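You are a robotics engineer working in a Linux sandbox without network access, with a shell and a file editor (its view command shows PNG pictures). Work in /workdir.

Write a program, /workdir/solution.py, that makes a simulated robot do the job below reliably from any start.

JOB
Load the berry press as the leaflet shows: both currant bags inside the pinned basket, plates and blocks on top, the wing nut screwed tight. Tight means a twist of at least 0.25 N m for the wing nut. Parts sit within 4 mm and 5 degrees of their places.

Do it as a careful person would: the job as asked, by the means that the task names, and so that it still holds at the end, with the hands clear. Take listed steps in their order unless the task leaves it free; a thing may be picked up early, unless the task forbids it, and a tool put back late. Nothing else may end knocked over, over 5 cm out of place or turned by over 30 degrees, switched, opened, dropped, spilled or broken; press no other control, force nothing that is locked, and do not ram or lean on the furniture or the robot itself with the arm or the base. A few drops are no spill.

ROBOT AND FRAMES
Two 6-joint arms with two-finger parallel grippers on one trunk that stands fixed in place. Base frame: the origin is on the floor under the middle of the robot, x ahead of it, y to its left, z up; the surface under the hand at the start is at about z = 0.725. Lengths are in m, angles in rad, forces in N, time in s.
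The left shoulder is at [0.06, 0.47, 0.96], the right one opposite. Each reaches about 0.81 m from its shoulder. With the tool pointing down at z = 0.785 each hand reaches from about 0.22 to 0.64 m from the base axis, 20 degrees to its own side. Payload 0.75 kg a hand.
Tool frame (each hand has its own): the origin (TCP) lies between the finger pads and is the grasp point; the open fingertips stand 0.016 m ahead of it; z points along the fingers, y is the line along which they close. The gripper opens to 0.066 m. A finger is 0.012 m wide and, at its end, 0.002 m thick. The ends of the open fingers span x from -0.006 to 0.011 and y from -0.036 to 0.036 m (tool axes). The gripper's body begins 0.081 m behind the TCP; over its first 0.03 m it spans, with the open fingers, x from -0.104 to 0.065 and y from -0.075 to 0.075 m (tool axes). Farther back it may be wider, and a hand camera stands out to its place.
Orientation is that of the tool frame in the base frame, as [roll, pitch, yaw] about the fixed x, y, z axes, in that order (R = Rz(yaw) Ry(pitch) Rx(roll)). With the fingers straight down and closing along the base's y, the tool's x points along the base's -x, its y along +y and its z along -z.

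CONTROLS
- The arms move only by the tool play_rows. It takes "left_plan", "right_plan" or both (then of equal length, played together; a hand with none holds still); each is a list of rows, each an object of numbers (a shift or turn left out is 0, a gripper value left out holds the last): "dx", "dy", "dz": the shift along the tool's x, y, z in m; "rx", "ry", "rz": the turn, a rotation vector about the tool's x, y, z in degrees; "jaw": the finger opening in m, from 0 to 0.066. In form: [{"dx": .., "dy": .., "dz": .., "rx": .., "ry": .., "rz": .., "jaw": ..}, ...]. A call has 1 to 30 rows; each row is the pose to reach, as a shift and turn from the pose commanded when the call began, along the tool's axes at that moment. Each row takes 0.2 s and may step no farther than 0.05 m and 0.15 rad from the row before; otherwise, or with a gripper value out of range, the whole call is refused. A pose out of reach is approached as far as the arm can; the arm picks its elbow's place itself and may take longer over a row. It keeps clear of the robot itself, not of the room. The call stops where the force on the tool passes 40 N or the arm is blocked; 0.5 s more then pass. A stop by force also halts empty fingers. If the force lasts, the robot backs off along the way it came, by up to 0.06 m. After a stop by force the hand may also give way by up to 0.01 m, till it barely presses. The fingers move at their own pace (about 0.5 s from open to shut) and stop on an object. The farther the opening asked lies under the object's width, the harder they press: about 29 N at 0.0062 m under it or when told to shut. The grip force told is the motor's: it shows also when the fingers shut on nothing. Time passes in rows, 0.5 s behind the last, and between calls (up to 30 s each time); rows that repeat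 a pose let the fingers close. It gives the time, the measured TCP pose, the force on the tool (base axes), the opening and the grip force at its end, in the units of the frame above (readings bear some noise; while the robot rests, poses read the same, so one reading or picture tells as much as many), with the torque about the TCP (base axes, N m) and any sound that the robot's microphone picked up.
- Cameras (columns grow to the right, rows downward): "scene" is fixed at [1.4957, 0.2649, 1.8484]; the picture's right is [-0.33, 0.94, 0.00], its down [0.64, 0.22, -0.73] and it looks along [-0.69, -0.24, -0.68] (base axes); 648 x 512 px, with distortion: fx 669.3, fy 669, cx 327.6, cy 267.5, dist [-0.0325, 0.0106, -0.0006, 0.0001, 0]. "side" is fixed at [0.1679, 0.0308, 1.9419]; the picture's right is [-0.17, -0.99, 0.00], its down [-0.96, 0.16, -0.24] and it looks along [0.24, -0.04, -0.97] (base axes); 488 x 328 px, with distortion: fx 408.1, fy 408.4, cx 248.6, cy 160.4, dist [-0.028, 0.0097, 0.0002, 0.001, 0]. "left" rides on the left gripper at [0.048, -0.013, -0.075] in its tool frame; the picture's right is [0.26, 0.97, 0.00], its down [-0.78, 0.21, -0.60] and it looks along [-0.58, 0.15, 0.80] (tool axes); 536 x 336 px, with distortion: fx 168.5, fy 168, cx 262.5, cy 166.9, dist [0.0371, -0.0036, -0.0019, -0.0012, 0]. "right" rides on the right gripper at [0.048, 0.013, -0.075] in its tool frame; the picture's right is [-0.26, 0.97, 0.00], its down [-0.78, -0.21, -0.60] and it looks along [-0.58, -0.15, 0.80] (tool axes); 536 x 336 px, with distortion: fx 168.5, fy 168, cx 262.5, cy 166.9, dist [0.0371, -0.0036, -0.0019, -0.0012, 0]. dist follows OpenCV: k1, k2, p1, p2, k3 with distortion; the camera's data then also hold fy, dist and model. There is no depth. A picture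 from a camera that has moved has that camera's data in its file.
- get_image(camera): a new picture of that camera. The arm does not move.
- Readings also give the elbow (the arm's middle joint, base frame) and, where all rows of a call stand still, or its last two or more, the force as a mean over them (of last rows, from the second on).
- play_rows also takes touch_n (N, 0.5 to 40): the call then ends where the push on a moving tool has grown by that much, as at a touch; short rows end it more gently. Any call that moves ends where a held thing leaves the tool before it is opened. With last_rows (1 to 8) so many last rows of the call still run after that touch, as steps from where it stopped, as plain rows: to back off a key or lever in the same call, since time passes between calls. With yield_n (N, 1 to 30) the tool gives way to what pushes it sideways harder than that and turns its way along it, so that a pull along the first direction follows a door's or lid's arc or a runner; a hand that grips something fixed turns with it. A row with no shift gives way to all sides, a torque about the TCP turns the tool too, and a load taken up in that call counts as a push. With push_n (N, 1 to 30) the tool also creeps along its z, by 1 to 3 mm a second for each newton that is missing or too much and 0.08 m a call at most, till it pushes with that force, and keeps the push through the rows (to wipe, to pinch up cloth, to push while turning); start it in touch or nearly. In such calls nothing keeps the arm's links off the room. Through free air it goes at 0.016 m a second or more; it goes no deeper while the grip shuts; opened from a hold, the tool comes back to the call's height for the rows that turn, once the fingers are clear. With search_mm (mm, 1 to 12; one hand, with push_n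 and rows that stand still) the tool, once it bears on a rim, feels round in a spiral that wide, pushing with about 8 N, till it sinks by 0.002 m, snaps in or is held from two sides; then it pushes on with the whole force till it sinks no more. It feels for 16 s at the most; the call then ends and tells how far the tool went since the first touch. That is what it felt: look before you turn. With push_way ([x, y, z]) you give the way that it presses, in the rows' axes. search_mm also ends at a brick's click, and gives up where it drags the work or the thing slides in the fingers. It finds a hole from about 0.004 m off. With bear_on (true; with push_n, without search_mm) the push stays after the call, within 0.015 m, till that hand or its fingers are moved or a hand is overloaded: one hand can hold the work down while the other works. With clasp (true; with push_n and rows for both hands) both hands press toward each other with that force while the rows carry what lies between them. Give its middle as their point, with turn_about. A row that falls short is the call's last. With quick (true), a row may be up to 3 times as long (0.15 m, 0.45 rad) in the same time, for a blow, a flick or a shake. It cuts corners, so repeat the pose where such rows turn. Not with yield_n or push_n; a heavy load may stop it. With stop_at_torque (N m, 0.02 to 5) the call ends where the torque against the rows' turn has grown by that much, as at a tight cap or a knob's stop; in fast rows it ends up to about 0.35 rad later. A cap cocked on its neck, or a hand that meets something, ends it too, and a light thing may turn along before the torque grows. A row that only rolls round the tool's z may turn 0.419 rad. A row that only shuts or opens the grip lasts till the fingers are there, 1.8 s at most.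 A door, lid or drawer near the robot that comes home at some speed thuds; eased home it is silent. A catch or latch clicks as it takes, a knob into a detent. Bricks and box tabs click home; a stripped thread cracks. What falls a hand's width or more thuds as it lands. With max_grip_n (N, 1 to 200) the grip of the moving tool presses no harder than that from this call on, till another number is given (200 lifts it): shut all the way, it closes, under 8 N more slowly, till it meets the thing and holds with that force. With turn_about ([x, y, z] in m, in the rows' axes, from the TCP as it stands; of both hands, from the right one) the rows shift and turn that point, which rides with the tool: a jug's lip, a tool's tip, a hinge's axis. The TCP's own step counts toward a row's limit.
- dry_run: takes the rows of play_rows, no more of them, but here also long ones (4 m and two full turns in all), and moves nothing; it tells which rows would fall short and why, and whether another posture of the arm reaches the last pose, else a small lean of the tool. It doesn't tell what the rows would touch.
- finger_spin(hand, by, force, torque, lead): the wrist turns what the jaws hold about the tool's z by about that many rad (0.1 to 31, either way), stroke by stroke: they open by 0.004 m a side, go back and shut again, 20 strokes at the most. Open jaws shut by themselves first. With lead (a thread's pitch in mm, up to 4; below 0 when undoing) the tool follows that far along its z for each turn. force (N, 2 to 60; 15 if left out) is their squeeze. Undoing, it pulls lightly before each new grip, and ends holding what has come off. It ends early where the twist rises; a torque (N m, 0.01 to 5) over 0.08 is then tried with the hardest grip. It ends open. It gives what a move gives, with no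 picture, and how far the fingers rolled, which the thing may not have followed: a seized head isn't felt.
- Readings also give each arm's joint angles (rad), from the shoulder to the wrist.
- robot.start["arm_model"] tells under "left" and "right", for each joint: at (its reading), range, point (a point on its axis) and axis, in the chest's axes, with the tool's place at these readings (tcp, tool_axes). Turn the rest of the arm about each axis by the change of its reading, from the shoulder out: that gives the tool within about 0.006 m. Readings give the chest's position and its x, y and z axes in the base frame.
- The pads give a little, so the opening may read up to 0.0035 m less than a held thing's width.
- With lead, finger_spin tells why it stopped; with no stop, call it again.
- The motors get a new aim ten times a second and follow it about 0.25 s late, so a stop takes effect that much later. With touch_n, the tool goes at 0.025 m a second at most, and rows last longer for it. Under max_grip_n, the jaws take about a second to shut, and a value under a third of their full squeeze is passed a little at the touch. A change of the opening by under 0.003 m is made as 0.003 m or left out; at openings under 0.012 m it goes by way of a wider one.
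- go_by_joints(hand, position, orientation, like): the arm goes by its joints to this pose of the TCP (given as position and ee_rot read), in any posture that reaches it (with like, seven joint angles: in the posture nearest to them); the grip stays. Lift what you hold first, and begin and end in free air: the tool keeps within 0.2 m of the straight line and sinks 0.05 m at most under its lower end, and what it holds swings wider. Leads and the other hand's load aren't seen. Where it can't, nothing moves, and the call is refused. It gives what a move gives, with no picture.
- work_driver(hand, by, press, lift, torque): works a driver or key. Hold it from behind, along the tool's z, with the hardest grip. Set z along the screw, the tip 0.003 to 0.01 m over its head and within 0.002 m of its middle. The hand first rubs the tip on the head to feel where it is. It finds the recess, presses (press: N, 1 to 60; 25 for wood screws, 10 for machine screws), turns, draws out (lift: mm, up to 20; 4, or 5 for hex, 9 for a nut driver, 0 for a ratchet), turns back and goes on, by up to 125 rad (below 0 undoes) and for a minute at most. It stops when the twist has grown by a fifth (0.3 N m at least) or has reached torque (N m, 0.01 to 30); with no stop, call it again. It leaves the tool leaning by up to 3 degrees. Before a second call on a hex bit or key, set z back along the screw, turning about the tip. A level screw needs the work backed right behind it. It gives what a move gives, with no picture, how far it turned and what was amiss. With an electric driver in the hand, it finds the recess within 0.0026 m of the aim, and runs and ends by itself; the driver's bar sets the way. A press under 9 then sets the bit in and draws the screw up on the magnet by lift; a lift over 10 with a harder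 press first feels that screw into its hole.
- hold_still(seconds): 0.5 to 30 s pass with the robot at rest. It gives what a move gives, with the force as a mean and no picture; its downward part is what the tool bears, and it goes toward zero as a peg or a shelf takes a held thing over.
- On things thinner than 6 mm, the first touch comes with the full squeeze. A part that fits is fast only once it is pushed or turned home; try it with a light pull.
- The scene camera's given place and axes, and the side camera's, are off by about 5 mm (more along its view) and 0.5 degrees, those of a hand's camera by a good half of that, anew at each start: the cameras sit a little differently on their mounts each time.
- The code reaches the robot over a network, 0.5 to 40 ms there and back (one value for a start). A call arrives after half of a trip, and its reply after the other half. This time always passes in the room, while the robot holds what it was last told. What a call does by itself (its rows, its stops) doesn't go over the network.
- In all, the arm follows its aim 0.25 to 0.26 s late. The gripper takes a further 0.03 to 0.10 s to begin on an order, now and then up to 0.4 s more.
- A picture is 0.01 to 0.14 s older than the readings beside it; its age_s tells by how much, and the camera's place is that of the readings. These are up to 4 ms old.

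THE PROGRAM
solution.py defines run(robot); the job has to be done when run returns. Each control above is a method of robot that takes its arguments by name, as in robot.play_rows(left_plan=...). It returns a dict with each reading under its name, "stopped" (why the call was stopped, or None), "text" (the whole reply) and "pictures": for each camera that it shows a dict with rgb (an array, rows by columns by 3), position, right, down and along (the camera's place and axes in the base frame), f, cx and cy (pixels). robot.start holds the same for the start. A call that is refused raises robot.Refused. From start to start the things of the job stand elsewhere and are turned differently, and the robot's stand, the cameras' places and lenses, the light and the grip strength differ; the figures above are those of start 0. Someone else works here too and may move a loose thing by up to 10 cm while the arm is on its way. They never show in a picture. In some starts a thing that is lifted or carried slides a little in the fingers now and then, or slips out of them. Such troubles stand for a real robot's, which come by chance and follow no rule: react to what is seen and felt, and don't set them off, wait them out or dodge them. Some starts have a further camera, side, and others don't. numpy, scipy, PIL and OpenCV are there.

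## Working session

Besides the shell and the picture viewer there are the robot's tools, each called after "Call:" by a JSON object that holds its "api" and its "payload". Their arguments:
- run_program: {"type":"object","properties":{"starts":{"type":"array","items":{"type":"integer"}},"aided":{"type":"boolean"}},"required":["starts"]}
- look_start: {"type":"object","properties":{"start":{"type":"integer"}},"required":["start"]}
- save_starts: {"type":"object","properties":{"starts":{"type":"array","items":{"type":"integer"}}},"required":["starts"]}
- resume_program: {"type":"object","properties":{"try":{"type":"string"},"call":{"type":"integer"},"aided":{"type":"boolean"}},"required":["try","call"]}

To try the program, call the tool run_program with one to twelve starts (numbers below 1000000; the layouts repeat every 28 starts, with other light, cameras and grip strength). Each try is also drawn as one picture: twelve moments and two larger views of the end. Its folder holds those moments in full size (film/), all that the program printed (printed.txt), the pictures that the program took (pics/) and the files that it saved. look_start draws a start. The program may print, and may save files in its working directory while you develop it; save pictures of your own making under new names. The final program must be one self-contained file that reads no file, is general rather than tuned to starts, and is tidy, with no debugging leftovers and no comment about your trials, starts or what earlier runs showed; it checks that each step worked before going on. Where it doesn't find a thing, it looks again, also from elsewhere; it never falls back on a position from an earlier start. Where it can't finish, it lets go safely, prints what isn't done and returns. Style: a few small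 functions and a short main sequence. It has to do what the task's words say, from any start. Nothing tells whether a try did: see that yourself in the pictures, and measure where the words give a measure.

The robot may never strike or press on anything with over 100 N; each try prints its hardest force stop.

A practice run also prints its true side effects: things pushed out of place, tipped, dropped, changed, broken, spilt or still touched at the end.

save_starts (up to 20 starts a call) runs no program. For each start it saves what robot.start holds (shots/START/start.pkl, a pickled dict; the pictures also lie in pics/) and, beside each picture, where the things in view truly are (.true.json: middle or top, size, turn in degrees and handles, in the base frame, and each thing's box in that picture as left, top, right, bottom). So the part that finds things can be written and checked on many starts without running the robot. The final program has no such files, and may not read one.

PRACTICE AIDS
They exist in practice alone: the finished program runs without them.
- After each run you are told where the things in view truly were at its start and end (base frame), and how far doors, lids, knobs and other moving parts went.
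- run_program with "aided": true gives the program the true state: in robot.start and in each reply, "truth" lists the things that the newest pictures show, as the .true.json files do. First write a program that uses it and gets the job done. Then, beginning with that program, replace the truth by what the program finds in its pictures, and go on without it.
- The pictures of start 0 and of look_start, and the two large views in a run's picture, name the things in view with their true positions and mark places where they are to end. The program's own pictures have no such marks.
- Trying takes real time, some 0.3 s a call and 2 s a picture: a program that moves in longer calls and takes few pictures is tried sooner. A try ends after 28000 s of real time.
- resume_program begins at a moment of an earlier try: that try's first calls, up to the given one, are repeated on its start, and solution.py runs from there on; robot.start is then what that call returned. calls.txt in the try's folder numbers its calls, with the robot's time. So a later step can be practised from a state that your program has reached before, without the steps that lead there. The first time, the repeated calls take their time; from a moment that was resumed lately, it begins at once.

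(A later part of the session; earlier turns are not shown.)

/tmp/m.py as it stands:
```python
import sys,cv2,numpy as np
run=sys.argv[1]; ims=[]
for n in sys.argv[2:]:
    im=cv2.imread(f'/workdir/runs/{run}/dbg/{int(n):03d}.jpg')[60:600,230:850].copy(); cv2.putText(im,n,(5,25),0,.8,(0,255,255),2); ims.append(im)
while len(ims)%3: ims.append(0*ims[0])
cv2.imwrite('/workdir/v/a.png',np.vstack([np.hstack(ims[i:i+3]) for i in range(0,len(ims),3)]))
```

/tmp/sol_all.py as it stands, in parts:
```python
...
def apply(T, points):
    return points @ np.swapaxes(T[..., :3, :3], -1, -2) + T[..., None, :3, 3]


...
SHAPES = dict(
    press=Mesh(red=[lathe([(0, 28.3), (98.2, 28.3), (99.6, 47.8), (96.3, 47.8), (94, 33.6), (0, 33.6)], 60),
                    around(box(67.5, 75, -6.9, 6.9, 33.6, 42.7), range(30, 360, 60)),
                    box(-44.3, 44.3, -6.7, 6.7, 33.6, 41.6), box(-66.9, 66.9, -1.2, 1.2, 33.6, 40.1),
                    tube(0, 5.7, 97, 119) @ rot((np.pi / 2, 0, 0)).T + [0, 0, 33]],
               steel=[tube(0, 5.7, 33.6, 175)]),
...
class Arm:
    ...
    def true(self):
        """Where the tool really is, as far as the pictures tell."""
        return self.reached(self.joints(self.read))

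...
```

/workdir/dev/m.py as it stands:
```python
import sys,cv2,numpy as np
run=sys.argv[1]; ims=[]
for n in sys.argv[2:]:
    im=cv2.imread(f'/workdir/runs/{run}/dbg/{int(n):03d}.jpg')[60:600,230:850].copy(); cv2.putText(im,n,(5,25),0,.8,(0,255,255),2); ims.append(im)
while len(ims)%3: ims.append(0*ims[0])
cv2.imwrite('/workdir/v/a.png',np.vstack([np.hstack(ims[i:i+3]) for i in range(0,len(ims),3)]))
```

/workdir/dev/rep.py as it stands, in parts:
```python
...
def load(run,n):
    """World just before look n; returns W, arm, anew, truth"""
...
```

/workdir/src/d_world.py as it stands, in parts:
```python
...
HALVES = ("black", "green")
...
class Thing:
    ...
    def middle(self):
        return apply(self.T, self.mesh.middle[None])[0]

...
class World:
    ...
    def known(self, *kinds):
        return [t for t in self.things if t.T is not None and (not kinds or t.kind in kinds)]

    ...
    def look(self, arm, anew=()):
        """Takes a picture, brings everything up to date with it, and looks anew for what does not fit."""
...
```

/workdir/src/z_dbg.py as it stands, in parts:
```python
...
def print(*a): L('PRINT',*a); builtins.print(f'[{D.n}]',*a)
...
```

Call:
{"api": "run_program", "payload": {"starts": [7,0,8,12,15,17,2,3,4,6,11,13], "aided": true}}

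```text
start 7: the program ran to its end; ended at 630 s after 289 calls; force stops 0; side effects: none; picture: runs/047_start7/film.png
truly, at the start (base frame, m): berry press middle [0.459, -0.028, 0.812], turned -6.0 degrees; black-banded basket half middle [0.25, -0.001, 0.775], turned 103.0 degrees; green-banded basket half middle [0.302, 0.183, 0.775], turned -29.0 degrees; currant bag middle [0.545, -0.298, 0.761], turned -76.0 degrees; pressing plate middle [0.509, -0.423, 0.742], turned 36.0 degrees; pressing block middle [0.328, -0.223, 0.737], turned -40.0 degrees; locking pin middle [0.438, 0.324, 0.733], turned 11.0 degrees; currant bag middle [0.424, -0.279, 0.761], turned 67.0 degrees; pressing plate middle [0.221, -0.207, 0.742], turned 86.0 degrees; pressing block middle [0.33, -0.343, 0.737], turned 161.0 degrees; locking pin middle [0.578, 0.315, 0.733], turned -149.0 degrees; wing nut middle [0.47, 0.19, 0.745], turned -52.0 degrees; leaflet middle [0.738, -0.073, 0.858], turned -91.0 degrees; pin holder middle [0.34, 0.335, 0.742], turned 0.0 degrees
truly, at the end (base frame, m): berry press middle [0.419, -0.024, 0.812], turned -6.0 degrees; black-banded basket half middle [0.423, 0.014, 0.809], turned -5.0 degrees; green-banded basket half middle [0.417, -0.043, 0.809], turned 174.0 degrees; currant bag middle [0.415, -0.045, 0.795], turned 175.0 degrees; pressing plate middle [0.509, -0.423, 0.742], turned 36.0 degrees; pressing block middle [0.328, -0.223, 0.737], turned -40.0 degrees; locking pin middle [0.438, 0.324, 0.733], turned 11.0 degrees; currant bag middle [0.422, 0.018, 0.795], turned -5.0 degrees; pressing plate middle [0.221, -0.207, 0.742], turned 86.0 degrees; pressing block middle [0.33, -0.343, 0.737], turned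 161.0 degrees; locking pin middle [0.578, 0.315, 0.733], turned -149.0 degrees; wing nut middle [0.47, 0.19, 0.745], turned -52.0 degrees; pin holder middle [0.34, 0.335, 0.742], turned 0.0 degrees
[19] Trying again: the left arm was stopped: test drop
[57] Trying again: the left arm was stopped: test drop
[106] Not done: test over. Still to go in: pin, pin, plate, plate, block, block, nut. Nut tight: False.

start 0: the program ran to its end; ended at 1153 s after 433 calls; force stops 0; side effects: none; picture: runs/047_start0/film.png
truly, at the start (base frame, m): berry press middle [0.55, -0.1, 0.812], turned -90.0 degrees; black-banded basket half middle [0.61, 0.106, 0.775], turned -90.0 degrees; green-banded basket half middle [0.483, 0.11, 0.775], turned 81.0 degrees; currant bag middle [0.652, -0.367, 0.761], turned -13.0 degrees; pressing plate middle [0.753, -0.478, 0.742], turned -63.0 degrees; pressing block middle [0.442, -0.258, 0.737], turned -126.0 degrees; locking pin middle [0.384, 0.198, 0.733], turned 11.0 degrees; currant bag middle [0.384, -0.152, 0.761], turned 90.0 degrees; pressing plate middle [0.547, -0.343, 0.742], turned -97.0 degrees; pressing block middle [0.403, -0.335, 0.737], turned -89.0 degrees; locking pin middle [0.596, 0.251, 0.733], turned 90.0 degrees; wing nut middle [0.472, 0.419, 0.745], turned -24.0 degrees; pin holder middle [0.49, 0.285, 0.742], turned 0.0 degrees
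truly, at the end (base frame, m): berry press middle [0.419, -0.047, 0.812], turned -91.0 degrees; black-banded basket half middle [0.578, 0.105, 0.776], turned -90.0 degrees; green-banded basket half middle [0.475, 0.125, 0.775], turned 6.0 degrees; currant bag middle [0.397, -0.047, 0.795], turned 91.0 degrees; pressing plate middle [0.753, -0.478, 0.742], turned -63.0 degrees; pressing block middle [0.442, -0.258, 0.737], turned -126.0 degrees; locking pin middle [0.384, 0.198, 0.733], turned 11.0 degrees; currant bag middle [0.461, -0.047, 0.795], turned -89.0 degrees; pressing plate middle [0.547, -0.343, 0.742], turned -97.0 degrees; pressing block middle [0.403, -0.335, 0.737], turned -89.0 degrees; locking pin middle [0.596, 0.251, 0.733], turned 90.0 degrees; wing nut middle [0.472, 0.419, 0.745], turned -24.0 degrees; pin holder middle [0.49, 0.285, 0.742], turned 0.0 degrees
[19] Trying again: the left arm was stopped: test drop
[67] The bag sits badly and is taken again.
[81] Trying again: the left arm was stopped: test drop
[164] Not done: the black is not to be found. Still to go in: black, green, pin, pin, plate, plate, block, block, nut. Nut tight: False.

start 8: the program ran to its end; ended at 985 s after 345 calls; force stops 0; side effects: none; picture: runs/047_start8/film.png
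truly, at the start (base frame, m): berry press middle [0.516, -0.039, 0.812], turned -92.0 degrees; black-banded basket half middle [0.579, 0.175, 0.775], turned -90.0 degrees; green-banded basket half middle [0.418, 0.195, 0.775], turned -87.0 degrees; currant bag middle [0.619, -0.214, 0.761], turned -144.0 degrees; pressing plate middle [0.533, -0.441, 0.742], turned 169.0 degrees; pressing block middle [0.403, -0.216, 0.737], turned 15.0 degrees; locking pin middle [0.312, 0.369, 0.733], turned 161.0 degrees; currant bag middle [0.38, -0.4, 0.761], turned -143.0 degrees; pressing plate middle [0.494, -0.308, 0.742], turned -70.0 degrees; pressing block middle [0.341, -0.138, 0.737], turned -174.0 degrees; locking pin middle [0.635, 0.326, 0.733], turned 1.0 degrees; wing nut middle [0.662, 0.437, 0.745], turned 46.0 degrees; pin holder middle [0.44, 0.335, 0.742], turned 0.0 degrees
truly, at the end (base frame, m): berry press middle [0.411, -0.026, 0.812], turned -98.0 degrees; black-banded basket half middle [0.511, 0.121, 0.779], turned -94.0 degrees; green-banded basket half middle [0.412, 0.198, 0.775], turned -87.0 degrees; currant bag middle [0.453, -0.031, 0.795], turned -97.0 degrees; pressing plate middle [0.533, -0.441, 0.742], turned 169.0 degrees; pressing block middle [0.403, -0.216, 0.737], turned 15.0 degrees; locking pin middle [0.312, 0.369, 0.733], turned 161.0 degrees; currant bag middle [0.388, -0.023, 0.795], turned 82.0 degrees; pressing plate middle [0.494, -0.308, 0.742], turned -70.0 degrees; pressing block middle [0.341, -0.138, 0.737], turned -174.0 degrees; locking pin middle [0.635, 0.326, 0.733], turned 1.0 degrees; wing nut middle [0.662, 0.437, 0.745], turned 46.0 degrees; pin holder middle [0.44, 0.335, 0.742], turned 0.0 degrees
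[52] Trying again: the left arm was stopped: test drop
[132] Not done: the black is not to be found. Still to go in: black, green, pin, pin, plate, plate, block, block, nut. Nut tight: False.

start 12: the program ran to its end; ended at 532 s after 252 calls; force stops 0; side effects: none; picture: runs/047_start12/film.png
truly, at the start (base frame, m): berry press middle [0.488, -0.038, 0.812], turned -89.0 degrees; black-banded basket half middle [0.549, 0.217, 0.775], turned -92.0 degrees; green-banded basket half middle [0.438, 0.182, 0.775], turned -95.0 degrees; currant bag middle [0.584, -0.272, 0.761], turned -80.0 degrees; pressing plate middle [0.626, -0.45, 0.742], turned -94.0 degrees; pressing block middle [0.388, -0.41, 0.737], turned -46.0 degrees; locking pin middle [0.309, 0.315, 0.733], turned -84.0 degrees; currant bag middle [0.477, -0.225, 0.761], turned -31.0 degrees; pressing plate middle [0.479, -0.371, 0.742], turned 89.0 degrees; pressing block middle [0.361, -0.21, 0.737], turned -170.0 degrees; locking pin middle [0.324, 0.151, 0.733], turned -11.0 degrees; wing nut middle [0.69, 0.302, 0.745], turned -148.0 degrees; pin holder middle [0.44, 0.335, 0.742], turned 0.0 degrees
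truly, at the end (base frame, m): berry press middle [0.408, -0.029, 0.812], turned -96.0 degrees; black-banded basket half middle [0.446, -0.033, 0.809], turned -96.0 degrees; green-banded basket half middle [0.388, -0.027, 0.809], turned 85.0 degrees; currant bag middle [0.449, -0.031, 0.795], turned -96.0 degrees; pressing plate middle [0.626, -0.45, 0.742], turned -94.0 degrees; pressing block middle [0.388, -0.41, 0.737], turned -46.0 degrees; locking pin middle [0.309, 0.315, 0.733], turned -84.0 degrees; currant bag middle [0.385, -0.027, 0.795], turned 85.0 degrees; pressing plate middle [0.479, -0.371, 0.742], turned 89.0 degrees; pressing block middle [0.361, -0.21, 0.737], turned -170.0 degrees; locking pin middle [0.324, 0.151, 0.733], turned -11.0 degrees; wing nut middle [0.69, 0.302, 0.745], turned -148.0 degrees; pin holder middle [0.44, 0.335, 0.742], turned 0.0 degrees
[17] Trying again: the press is not where it was
[73] Trying again: the left arm was stopped: test drop
[99] Not done: test over. Still to go in: pin, pin, plate, plate, block, block, nut. Nut tight: False.

start 15: the program ran to its end; ended at 643 s after 319 calls; force stops 0; side effects: none; picture: runs/047_start15/film.png
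truly, at the start (base frame, m): berry press middle [0.58, -0.087, 0.812], turned 10.0 degrees; black-banded basket half middle [0.683, 0.161, 0.775], turned -5.0 degrees; green-banded basket half middle [0.476, 0.146, 0.775], turned 60.0 degrees; currant bag middle [0.593, -0.318, 0.761], turned -121.0 degrees; pressing plate middle [0.447, -0.489, 0.742], turned -57.0 degrees; pressing block middle [0.414, -0.308, 0.737], turned -14.0 degrees; locking pin middle [0.588, 0.387, 0.733], turned -111.0 degrees; currant bag middle [0.5, -0.293, 0.761], turned -96.0 degrees; pressing plate middle [0.726, -0.448, 0.742], turned -80.0 degrees; pressing block middle [0.638, -0.502, 0.737], turned 145.0 degrees; locking pin middle [0.434, 0.28, 0.733], turned 49.0 degrees; wing nut middle [0.682, 0.289, 0.745], turned -90.0 degrees; pin holder middle [0.54, 0.285, 0.742], turned 0.0 degrees
truly, at the end (base frame, m): berry press middle [0.453, -0.078, 0.812], turned -1.0 degrees; black-banded basket half middle [0.455, -0.04, 0.809], turned -1.0 degrees; green-banded basket half middle [0.452, -0.097, 0.809], turned 179.0 degrees; currant bag middle [0.452, -0.035, 0.795], turned 0.0 degrees; pressing plate middle [0.447, -0.489, 0.742], turned -57.0 degrees; pressing block middle [0.414, -0.308, 0.737], turned -14.0 degrees; locking pin middle [0.588, 0.387, 0.733], turned -111.0 degrees; currant bag middle [0.454, -0.1, 0.795], turned 179.0 degrees; pressing plate middle [0.726, -0.448, 0.742], turned -80.0 degrees; pressing block middle [0.638, -0.502, 0.737], turned 145.0 degrees; locking pin middle [0.434, 0.28, 0.733], turned 49.0 degrees; wing nut middle [0.682, 0.289, 0.745], turned -90.0 degrees; pin holder middle [0.54, 0.285, 0.742], turned 0.0 degrees
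[49] The bag sits badly and is taken again.
[75] Trying again: the left arm was stopped: test drop
[97] Trying again: the left arm was stopped: test drop
[125] Not done: test over. Still to go in: pin, pin, plate, plate, block, block, nut. Nut tight: False.

start 17: the program ran to its end; ended at 1877 s after 632 calls; force stops 3, the hardest at 41 N; side effects: none; picture: runs/047_start17/film.png
truly, at the start (base frame, m): berry press middle [0.4, -0.1, 0.812], turned -90.0 degrees; black-banded basket half middle [0.426, 0.116, 0.775], turned -135.0 degrees; green-banded basket half middle [0.509, 0.375, 0.775], turned -89.0 degrees; currant bag middle [0.272, -0.329, 0.761], turned 39.0 degrees; pressing plate middle [0.563, -0.438, 0.742], turned -141.0 degrees; pressing block middle [0.225, -0.109, 0.737], turned -35.0 degrees; locking pin middle [0.252, 0.264, 0.733], turned -38.0 degrees; currant bag middle [0.453, -0.3, 0.761], turned -167.0 degrees; pressing plate middle [0.371, -0.474, 0.742], turned -150.0 degrees; pressing block middle [0.235, -0.488, 0.737], turned 43.0 degrees; locking pin middle [0.4, 0.368, 0.733], turned 168.0 degrees; wing nut middle [0.652, 0.211, 0.745], turned 96.0 degrees; leaflet middle [0.686, -0.103, 0.858], turned -92.0 degrees; pin holder middle [0.34, 0.285, 0.742], turned 0.0 degrees
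truly, at the end (base frame, m): berry press middle [0.362, -0.04, 0.812], turned -91.0 degrees; black-banded basket half middle [0.392, -0.008, 0.853], turned -89.0 degrees; green-banded basket half middle [0.509, 0.375, 0.775], turned -89.0 degrees; currant bag middle [0.403, -0.036, 0.795], turned -89.0 degrees; pressing plate middle [0.563, -0.438, 0.742], turned -141.0 degrees; pressing block middle [0.231, -0.177, 0.737], turned -39.0 degrees; locking pin middle [0.252, 0.264, 0.733], turned -38.0 degrees; currant bag middle [0.336, -0.042, 0.795], turned 84.0 degrees; pressing plate middle [0.371, -0.474, 0.742], turned -150.0 degrees; pressing block middle [0.235, -0.488, 0.737], turned 43.0 degrees; locking pin middle [0.4, 0.368, 0.733], turned 168.0 degrees; wing nut middle [0.652, 0.211, 0.745], turned 96.0 degrees; pin holder middle [0.34, 0.285, 0.742], turned 0.0 degrees
[61] Trying again: the left arm was stopped: test drop
[133] Trying again: the left arm was stopped: stopped in row 22 (left hand): the force on the tool passed its limit at 40 N (the readings are from after the stop); the commanded pose is now the measured one
[135] The bag sits badly and is taken again.
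[136] Trying again: the right arm was stopped: it strayed
[138] The bag sits badly and is taken again.
[140] Trying again: the fingers did not get round the bag
[142] The bag sits badly and is taken again.
[143] Trying again: the right arm was stopped: stopped in row 6 (right hand): the force on the tool passed its limit at 41 N (the readings are from after the stop); the commanded pose is now the measured one
[145] The bag sits badly and is taken again.
[146] Trying again: the right arm was stopped: stopped in row 6 (right hand): the force on the tool passed its limit at 41 N (the readings are from after the stop); the commanded pose is now the measured one
[226] Not done: the black is not to be found. Still to go in: black, green, pin, pin, plate, plate, block, block, nut. Nut tight: False.

start 2: the program ran to its end; ended at 739 s after 351 calls; force stops 0; side effects: none; picture: runs/047_start2/film.png
truly, at the start (base frame, m): berry press middle [0.555, -0.106, 0.812], turned -98.0 degrees; black-banded basket half middle [0.587, 0.092, 0.775], turned -159.0 degrees; green-banded basket half middle [0.435, 0.124, 0.775], turned 87.0 degrees; currant bag middle [0.533, -0.337, 0.761], turned -107.0 degrees; pressing plate middle [0.466, -0.501, 0.742], turned 86.0 degrees; pressing block middle [0.344, 0.065, 0.737], turned 2.0 degrees; locking pin middle [0.472, 0.379, 0.733], turned -77.0 degrees; currant bag middle [0.751, -0.326, 0.761], turned 0.0 degrees; pressing plate middle [0.413, -0.346, 0.742], turned 179.0 degrees; pressing block middle [0.629, -0.447, 0.737], turned -172.0 degrees; locking pin middle [0.619, 0.192, 0.733], turned 110.0 degrees; wing nut middle [0.327, 0.3, 0.745], turned -159.0 degrees; pin holder middle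 [0.44, 0.285, 0.742], turned 0.0 degrees
truly, at the end (base frame, m): berry press middle [0.37, -0.041, 0.812], turned -102.0 degrees; black-banded basket half middle [0.407, -0.05, 0.809], turned -102.0 degrees; green-banded basket half middle [0.352, -0.037, 0.809], turned 78.0 degrees; currant bag middle [0.411, -0.048, 0.795], turned -103.0 degrees; pressing plate middle [0.466, -0.501, 0.742], turned 86.0 degrees; pressing block middle [0.29, 0.1, 0.737], turned -39.0 degrees; locking pin middle [0.472, 0.379, 0.733], turned -77.0 degrees; currant bag middle [0.349, -0.036, 0.795], turned 79.0 degrees; pressing plate middle [0.413, -0.346, 0.742], turned 179.0 degrees; pressing block middle [0.629, -0.447, 0.737], turned -172.0 degrees; locking pin middle [0.609, 0.231, 0.733], turned -101.0 degrees; wing nut middle [0.327, 0.3, 0.745], turned -159.0 degrees; pin holder middle [0.44, 0.286, 0.742], turned -1.0 degrees
[69] Trying again: the left arm was stopped: test drop
[102] Trying again: the left arm was stopped: test drop
[129] Not done: test over. Still to go in: pin, pin, plate, plate, block, block, nut. Nut tight: False.

start 3: the program ran to its end; ended at 1074 s after 435 calls; force stops 0; side effects: none; picture: runs/047_start3/film.png
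truly, at the start (base frame, m): berry press middle [0.451, -0.05, 0.812], turned -90.0 degrees; black-banded basket half middle [0.519, 0.19, 0.775], turned -98.0 degrees; green-banded basket half middle [0.286, 0.367, 0.775], turned 85.0 degrees; currant bag middle [0.678, -0.275, 0.761], turned 102.0 degrees; pressing plate middle [0.557, -0.336, 0.742], turned -72.0 degrees; pressing block middle [0.553, -0.206, 0.737], turned 67.0 degrees; locking pin middle [0.303, 0.211, 0.733], turned 156.0 degrees; currant bag middle [0.337, -0.218, 0.761], turned -46.0 degrees; pressing plate middle [0.431, -0.349, 0.742], turned -84.0 degrees; pressing block middle [0.333, -0.322, 0.737], turned 57.0 degrees; locking pin middle [0.338, 0.113, 0.733], turned -173.0 degrees; wing nut middle [0.642, 0.308, 0.745], turned 9.0 degrees; pin holder middle [0.39, 0.335, 0.742], turned 0.0 degrees
truly, at the end (base frame, m): berry press middle [0.392, -0.013, 0.812], turned -84.0 degrees; black-banded basket half middle [0.43, -0.01, 0.809], turned -84.0 degrees; green-banded basket half middle [0.269, 0.416, 0.775], turned 87.0 degrees; currant bag middle [0.37, -0.016, 0.795], turned 97.0 degrees; pressing plate middle [0.557, -0.336, 0.742], turned -72.0 degrees; pressing block middle [0.553, -0.206, 0.737], turned 67.0 degrees; locking pin middle [0.303, 0.211, 0.733], turned 156.0 degrees; currant bag middle [0.434, -0.009, 0.795], turned -84.0 degrees; pressing plate middle [0.431, -0.349, 0.742], turned -84.0 degrees; pressing block middle [0.333, -0.322, 0.737], turned 57.0 degrees; wing nut middle [0.642, 0.308, 0.745], turned 9.0 degrees; pin holder middle [0.39, 0.335, 0.742], turned 0.0 degrees
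[59] Trying again: the left arm was stopped: test drop
[102] Trying again: the green is not where it was
[176] Not done: the green is not to be found. Still to go in: green, pin, pin, plate, plate, block, block, nut. Nut tight: False.

start 4: the program ran to its end; ended at 719 s after 323 calls; force stops 0; side effects: none; picture: runs/047_start4/film.png
truly, at the start (base frame, m): berry press middle [0.543, -0.108, 0.812], turned -100.0 degrees; black-banded basket half middle [0.599, 0.214, 0.775], turned -11.0 degrees; green-banded basket half middle [0.384, 0.117, 0.775], turned -51.0 degrees; currant bag middle [0.684, -0.381, 0.761], turned -3.0 degrees; pressing plate middle [0.569, -0.341, 0.742], turned 105.0 degrees; pressing block middle [0.342, -0.196, 0.737], turned 115.0 degrees; locking pin middle [0.585, 0.374, 0.733], turned -66.0 degrees; currant bag middle [0.351, -0.322, 0.761], turned -92.0 degrees; pressing plate middle [0.389, -0.507, 0.742], turned -131.0 degrees; pressing block middle [0.467, -0.335, 0.737], turned 155.0 degrees; locking pin middle [0.316, 0.272, 0.733], turned 46.0 degrees; wing nut middle [0.431, 0.389, 0.745], turned 15.0 degrees; pin holder middle [0.44, 0.285, 0.742], turned 0.0 degrees
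truly, at the end (base frame, m): berry press middle [0.39, 0.008, 0.812], turned -107.0 degrees; black-banded basket half middle [0.616, 0.157, 0.775], turned 35.0 degrees; green-banded basket half middle [0.383, 0.171, 0.775], turned -4.0 degrees; currant bag middle [0.43, -0.003, 0.795], turned -107.0 degrees; pressing plate middle [0.569, -0.341, 0.742], turned 105.0 degrees; pressing block middle [0.342, -0.196, 0.737], turned 115.0 degrees; locking pin middle [0.585, 0.374, 0.733], turned -66.0 degrees; currant bag middle [0.369, 0.015, 0.795], turned 75.0 degrees; pressing plate middle [0.389, -0.507, 0.742], turned -131.0 degrees; pressing block middle [0.467, -0.335, 0.737], turned 155.0 degrees; locking pin middle [0.316, 0.272, 0.733], turned 46.0 degrees; wing nut middle [0.431, 0.389, 0.745], turned 15.0 degrees; pin holder middle [0.44, 0.285, 0.742], turned 0.0 degrees
[19] Trying again: the left arm was stopped: test drop
[92] Trying again: the left arm was stopped: test drop
[96] Trying again: no way to bring the black to its place
[99] Trying again: no way to bring the black to its place
[102] Trying again: no way to bring the black to its place
[105] Trying again: no way to bring the black to its place
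[108] Trying again: no way to bring the black to its place
[111] Trying again: no way to bring the black to its place
[114] Not done: no way to bring the black to its place. Still to go in: black, green, pin, pin, plate, plate, block, block, nut. Nut tight: False.

start 6: the program ran to its end; ended at 954 s after 416 calls; force stops 0; side effects: none; picture: runs/047_start6/film.png
truly, at the start (base frame, m): berry press middle [0.468, -0.111, 0.812], turned 93.0 degrees; black-banded basket half middle [0.566, 0.154, 0.775], turned -89.0 degrees; green-banded basket half middle [0.387, 0.097, 0.775], turned 165.0 degrees; currant bag middle [0.628, -0.295, 0.761], turned -7.0 degrees; pressing plate middle [0.651, -0.434, 0.742], turned -150.0 degrees; pressing block middle [0.339, -0.296, 0.737], turned 66.0 degrees; locking pin middle [0.343, 0.346, 0.733], turned -14.0 degrees; currant bag middle [0.52, -0.289, 0.761], turned 93.0 degrees; pressing plate middle [0.438, -0.474, 0.742], turned 98.0 degrees; pressing block middle [0.321, -0.426, 0.737], turned -1.0 degrees; locking pin middle [0.332, 0.211, 0.733], turned -86.0 degrees; wing nut middle [0.604, 0.377, 0.745], turned 59.0 degrees; pin holder middle [0.44, 0.285, 0.742], turned 0.0 degrees
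truly, at the end (base frame, m): berry press middle [0.395, -0.067, 0.812], turned 88.0 degrees; black-banded basket half middle [0.357, -0.067, 0.809], turned 88.0 degrees; green-banded basket half middle [0.413, -0.069, 0.809], turned -92.0 degrees; currant bag middle [0.418, -0.068, 0.795], turned -93.0 degrees; pressing plate middle [0.651, -0.434, 0.742], turned -150.0 degrees; pressing block middle [0.339, -0.296, 0.737], turned 66.0 degrees; locking pin middle [0.343, 0.346, 0.733], turned -14.0 degrees; currant bag middle [0.353, -0.068, 0.795], turned 89.0 degrees; pressing plate middle [0.438, -0.474, 0.742], turned 98.0 degrees; pressing block middle [0.321, -0.426, 0.737], turned -1.0 degrees; locking pin middle [0.332, 0.211, 0.733], turned -86.0 degrees; wing nut middle [0.604, 0.377, 0.745], turned 59.0 degrees; pin holder middle [0.44, 0.285, 0.742], turned 0.0 degrees
[86] Trying again: the left arm was stopped: test drop
[132] Trying again: the right arm was stopped: test drop
[159] Not done: test over. Still to go in: pin, pin, plate, plate, block, block, nut. Nut tight: False.

start 11: the program ran to its end; ended at 557 s after 274 calls; force stops 0; side effects: none; picture: runs/047_start11/film.png
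truly, at the start (base frame, m): berry press middle [0.538, -0.005, 0.812], turned -174.0 degrees; black-banded basket half middle [0.632, 0.252, 0.775], turned -87.0 degrees; green-banded basket half middle [0.375, 0.174, 0.775], turned 3.0 degrees; currant bag middle [0.597, -0.231, 0.761], turned 27.0 degrees; pressing plate middle [0.616, -0.415, 0.742], turned -131.0 degrees; pressing block middle [0.351, 0.037, 0.737], turned 57.0 degrees; locking pin middle [0.341, 0.429, 0.733], turned 9.0 degrees; currant bag middle [0.365, -0.337, 0.761], turned 1.0 degrees; pressing plate middle [0.383, -0.226, 0.742], turned -97.0 degrees; pressing block middle [0.481, -0.347, 0.737], turned 171.0 degrees; locking pin middle [0.532, 0.263, 0.733], turned -118.0 degrees; wing nut middle [0.35, 0.28, 0.745], turned 99.0 degrees
truly, at the end (base frame, m): berry press middle [0.4, 0.002, 0.812], turned 173.0 degrees; black-banded basket half middle [0.394, -0.036, 0.809], turned 173.0 degrees; green-banded basket half middle [0.403, 0.02, 0.809], turned -7.0 degrees; currant bag middle [0.4, 0.025, 0.795], turned -7.0 degrees; pressing plate middle [0.616, -0.415, 0.742], turned -131.0 degrees; pressing block middle [0.525, 0.155, 0.737], turned -59.0 degrees; locking pin middle [0.341, 0.429, 0.733], turned 9.0 degrees; currant bag middle [0.395, -0.04, 0.795], turned 173.0 degrees; pressing plate middle [0.383, -0.226, 0.742], turned -97.0 degrees; pressing block middle [0.481, -0.347, 0.737], turned 171.0 degrees; locking pin middle [0.532, 0.263, 0.733], turned -118.0 degrees; wing nut middle [0.35, 0.28, 0.745], turned 99.0 degrees; pin holder middle [0.44, 0.385, 0.742], turned 0.0 degrees
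[64] Trying again: the left arm was stopped: test drop
[89] Trying again: the left arm was stopped: test drop
[107] Not done: test over. Still to go in: pin, pin, plate, plate, block, block, nut. Nut tight: False.

start 13: the program ran to its end; ended at 851 s after 387 calls; force stops 0; side effects: none; picture: runs/047_start13/film.png
truly, at the start (base frame, m): berry press middle [0.448, -0.031, 0.812], turned -91.0 degrees; black-banded basket half middle [0.529, 0.175, 0.775], turned -90.0 degrees; green-banded basket half middle [0.347, 0.167, 0.775], turned 31.0 degrees; currant bag middle [0.537, -0.21, 0.761], turned -79.0 degrees; pressing plate middle [0.588, -0.402, 0.742], turned 58.0 degrees; pressing block middle [0.301, -0.209, 0.737], turned -114.0 degrees; locking pin middle [0.258, 0.371, 0.733], turned -176.0 degrees; currant bag middle [0.404, -0.279, 0.761], turned -66.0 degrees; pressing plate middle [0.413, -0.515, 0.742], turned 112.0 degrees; pressing block middle [0.283, -0.367, 0.737], turned -102.0 degrees; locking pin middle [0.57, 0.307, 0.733], turned 5.0 degrees; wing nut middle [0.653, 0.312, 0.745], turned 157.0 degrees; pin holder middle [0.39, 0.335, 0.742], turned 0.0 degrees; leaflet middle [0.722, -0.022, 0.858], turned -83.0 degrees
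truly, at the end (base frame, m): berry press middle [0.391, 0.01, 0.812], turned -88.0 degrees; black-banded basket half middle [0.43, 0.011, 0.809], turned -88.0 degrees; green-banded basket half middle [0.372, 0.008, 0.809], turned 92.0 degrees; currant bag middle [0.369, 0.009, 0.795], turned 92.0 degrees; pressing plate middle [0.588, -0.402, 0.742], turned 58.0 degrees; pressing block middle [0.301, -0.209, 0.737], turned -114.0 degrees; locking pin middle [0.258, 0.371, 0.733], turned -176.0 degrees; currant bag middle [0.432, 0.011, 0.795], turned -87.0 degrees; pressing plate middle [0.413, -0.515, 0.742], turned 112.0 degrees; pressing block middle [0.283, -0.367, 0.737], turned -102.0 degrees; locking pin middle [0.57, 0.307, 0.733], turned 5.0 degrees; wing nut middle [0.653, 0.312, 0.745], turned 157.0 degrees; pin holder middle [0.39, 0.335, 0.742], turned 0.0 degrees
[49] Trying again: the bag is not where it was
[76] Trying again: the left arm was stopped: test drop
[109] Trying again: the left arm was stopped: test drop
[116] Trying again: the left arm was stopped: stopped in row 15 (left hand): the held thing left the tool; the commanded pose is now the measured one
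[121] Trying again: the left arm was stopped: stopped in row 5 (left hand): the held thing left the tool; the commanded pose is now the measured one
[147] Not done: test over. Still to go in: pin, pin, plate, plate, block, block, nut. Nut tight: False.
```

```bash
cd /workdir; grep -H "^DROP\|^LANDED" runs/047*/log.txt | sed "s/runs.047_start//; s/.log.txt//; s/'//g; s/centre: //; s/ press.*//" | paste - - | cut -c1-150; W=170 ./lg 047_start3 92 106 | head -40
```

```text
0:DROP green row 22 of 33 foot at [493. 110.  26.]	0:LANDED green {[0.497, 0.121, 0.775], yaw: 8.0, tilt: 0}
0:DROP black row 7 of 20 foot at [542.  57. 135.]	0:LANDED black {[0.578, 0.105, 0.776], yaw: -90.0, tilt: 53}
11:DROP black row 26 of 54 foot at [619. 379.  46.]	11:LANDED black {[0.614, 0.345, 0.775], yaw: 167.0, tilt: 0}
11:DROP green row 7 of 21 foot at [413.  59. 125.]	11:LANDED green {[0.409, 0.113, 0.775], yaw: 1.0, tilt: 0}
12:DROP green row 20 of 58 foot at [413.  71. 159.]	12:LANDED green {[0.502, 0.153, 0.762], yaw: -9.0, tilt: 90}
13:DROP black row 13 of 18 foot at [402.  11. 135.]	13:LANDED black {[0.561, 0.059, 0.762], yaw: 0.0, tilt: 90}
13:DROP green row 11 of 29 foot at [399.  72. 202.]	13:LANDED green {[0.315, 0.212, 0.762], yaw: 37.0, tilt: 90}
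15:DROP black row 6 of 24 foot at [597.  39.  53.]	15:LANDED black {[0.624, 0.094, 0.775], yaw: -14.0, tilt: 0}
15:DROP green row 26 of 61 foot at [397.   2. 209.]	15:LANDED green {[0.477, 0.096, 0.762], yaw: -12.0, tilt: 90}
17:DROP black row 22 of 30 foot at [361. -23. 196.]	17:LANDED black {[0.386, -0.011, 0.852], yaw: -86.0, tilt: 36}
2:DROP black row 26 of 60 foot at [508. 113. 155.]	2:LANDED black {[0.58, 0.159, 0.762], yaw: -46.0, tilt: 90}
2:DROP green row 14 of 27 foot at [426.  19. 202.]	2:LANDED green {[0.401, 0.167, 0.762], yaw: 29.0, tilt: 90}
3:DROP black row 8 of 18 foot at [439.  42. 130.]	3:LANDED black {[0.518, 0.146, 0.762], yaw: -121.0, tilt: 90}
4:DROP green row 14 of 18 foot at [381. 145.  32.]	4:LANDED green {[0.383, 0.171, 0.775], yaw: -4.0, tilt: 0}
4:DROP black row 21 of 77 foot at [635. 145.  44.]	4:LANDED black {[0.616, 0.157, 0.775], yaw: 35.0, tilt: 0}
6:DROP black row 26 of 72 foot at [581. 239.  47.]	6:LANDED black {[0.588, 0.135, 0.762], yaw: -152.0, tilt: 90}
6:DROP green row 26 of 62 foot at [538.  42. 180.]	6:LANDED green {[0.462, 0.166, 0.762], yaw: 95.0, tilt: 90}
7:DROP green row 8 of 25 foot at [286. 143.  52.]	7:LANDED green {[0.296, 0.177, 0.775], yaw: -16.0, tilt: 0}
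7:DROP black row 16 of 41 foot at [362. -33. 198.]	7:LANDED black {[0.252, -0.036, 0.762], yaw: 97.0, tilt: 90}
8:DROP black row 8 of 19 foot at [477.  34. 128.]	8:LANDED black {[0.511, 0.121, 0.779], yaw: -94.0, tilt: 45}
 92 l [459 3 208] w8.3 *bla:.47 hand (1.3 0.4 -0.2 0.1 0.5 -0.3) goal (-1.6 1.1 79.3 0.1 0.3 -0.2)
 93 l [462 1 194] w8.3 *bla:.47 hand (1.3 0.4 -0.2 0.1 0.5 -0.3) goal (2.1 -1.5 65.2 -0.2 -0.3 0.0)
 94 l [462 1 167] w8.3 *bla:.48 hand (1.3 0.4 -0.2 0.1 0.5 -0.3) goal (1.9 -1.3 38.4 -0.2 -0.3 -0.1)
 95 l [463 1 143] w8.3 *bla:.47 hand (1.3 0.4 -0.3 0.1 0.5 -0.3) goal (2.6 -1.0 14.0 -0.3 -0.1 -0.2)
 96 l [463 0 129] w8.3 *bla:.42 hand (1.3 0.4 -0.3 0.1 0.5 -0.3) goal (2.8 -2.6 -0.1 -0.7 -0.3 -0.3)
 97 l [460 1 129] w8.3 *bla:.47 hand (1.3 0.4 -0.3 0.1 0.5 -0.3) goal (0.9 -1.8 0.2 -0.4 -0.4 0.2)
>> let_go c250 
 98 l [460 0 184] w30.4
>> install c253 
>> correction c253 
 99 l [391 -2 256] w66.0
100 l [383 20 250] w66.0
 seat black 0 .18 est(0.9 0.6 33.6 0.3 -0.3 -0.0) true(1.0 1.6 34.5 0.0 0.0 0.0) tilt 0
101 l [287 368 266] w66.0
>> take c260 green left cost 0.7 seat (1, 0) contact [ 0. 61. 86.] toolz [0.0, 0.0, -1.0] spare 0.016 rough False
102 l [253 365 150] w24.3
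PRINT Trying again: the green is not where it was
>> recover c262 
>> let_go c262 
>> install c264 
>> correction c264 
103 l [392 0 249] w66.0
104 l [382 20 246] w66.0
 seat black 0 .25 est(1.0 0.7 33.7 0.4 -0.3 -0.3) true(1.0 1.6 34.5 0.0 0.0 0.0) tilt 0
105 l [286 369 252] w66.0
106 l [318 355 251] w66.0
```

```bash
cd /workdir; cat > dev/tr1.py <<'EOF'
from rep import *
run=sys.argv[1]
for n in map(int,sys.argv[2:]):
    W,arm,anew,TT=load(run,n); print(n,arm.name,arm.true[:3,3].round(2),'upset',W.upset)
    ident=W.identify
    def identify(*a):
        f=ident(*a)
        if f.T is not None: print('   id',f.kind,apply(f.T,SHAPES[f.kind].middle[None])[0].round(3),'up',f.T[2,:3].round(1),round(f.score,2),round(f.gain),f.whole)
        return f
    W.identify=identify; W.look(arm,anew)
    print('   now',[(t.kind,t.middle.round(3).tolist(),t.T[2,:3].round(1).tolist()) for t in W.known(*HALVES) if t.loose])
EOF
./py dev/tr1.py 047_start3 105 106 107 108 109 | cut -c1-150; ./py dev/tr1.py 047_start4 95 96 | cut -c1-170; python dev/m.py 047_start3 105 106 107; cp v/a.png v/b.png; python dev/m.py 047_start4 92 95 96; python -c "
import cv2,numpy as np; cv2.imwrite('/workdir/v/a.png',cv2.resize(np.vstack([cv2.imread('/workdir/v/b.png'),cv2.imread('/workdir/v/a.png')]),None,fx=.7,fy=.7,interpolation=cv2.INTER_AREA))"
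```

```text
105 left [0.29 0.37 0.98] upset {'green', 'black'}
   now []
106 left [0.32 0.36 0.98] upset {'green', 'black'}
   now []
107 left [0.26 0.31 0.98] upset {'green', 'black'}
   now []
108 left [0.38 0.29 0.97] upset {'green', 'black'}
   now []
109 left [0.26 0.51 0.98] upset {'green', 'black'}
   now []
95 left [0.54 0.19 0.93] upset {'green', 'black'}
   id black [0.61 0.16 0.78] up [0. 0. 1.] 0.55 2063 True
   id black [0.61 0.16 0.78] up [0. 0. 1.] 0.55 2070 True
   now [('black', [0.608, 0.164, 0.775], [0.0, 0.0, 1.0]), ('green', [0.379, 0.179, 0.775], [-0.0, 0.0, 1.0])]
96 left [0.58 0.22 0.98] upset {'green', 'black'}
   id black [0.6  0.16 0.78] up [-0.  0. -1.] 0.56 944 True
   id black [0.6  0.16 0.78] up [-0.  0. -1.] 0.57 951 True
   now [('black', [0.601, 0.158, 0.775], [-0.0, 0.0, -1.0]), ('green', [0.379, 0.179, 0.775], [-0.0, 0.0, 1.0])]
```

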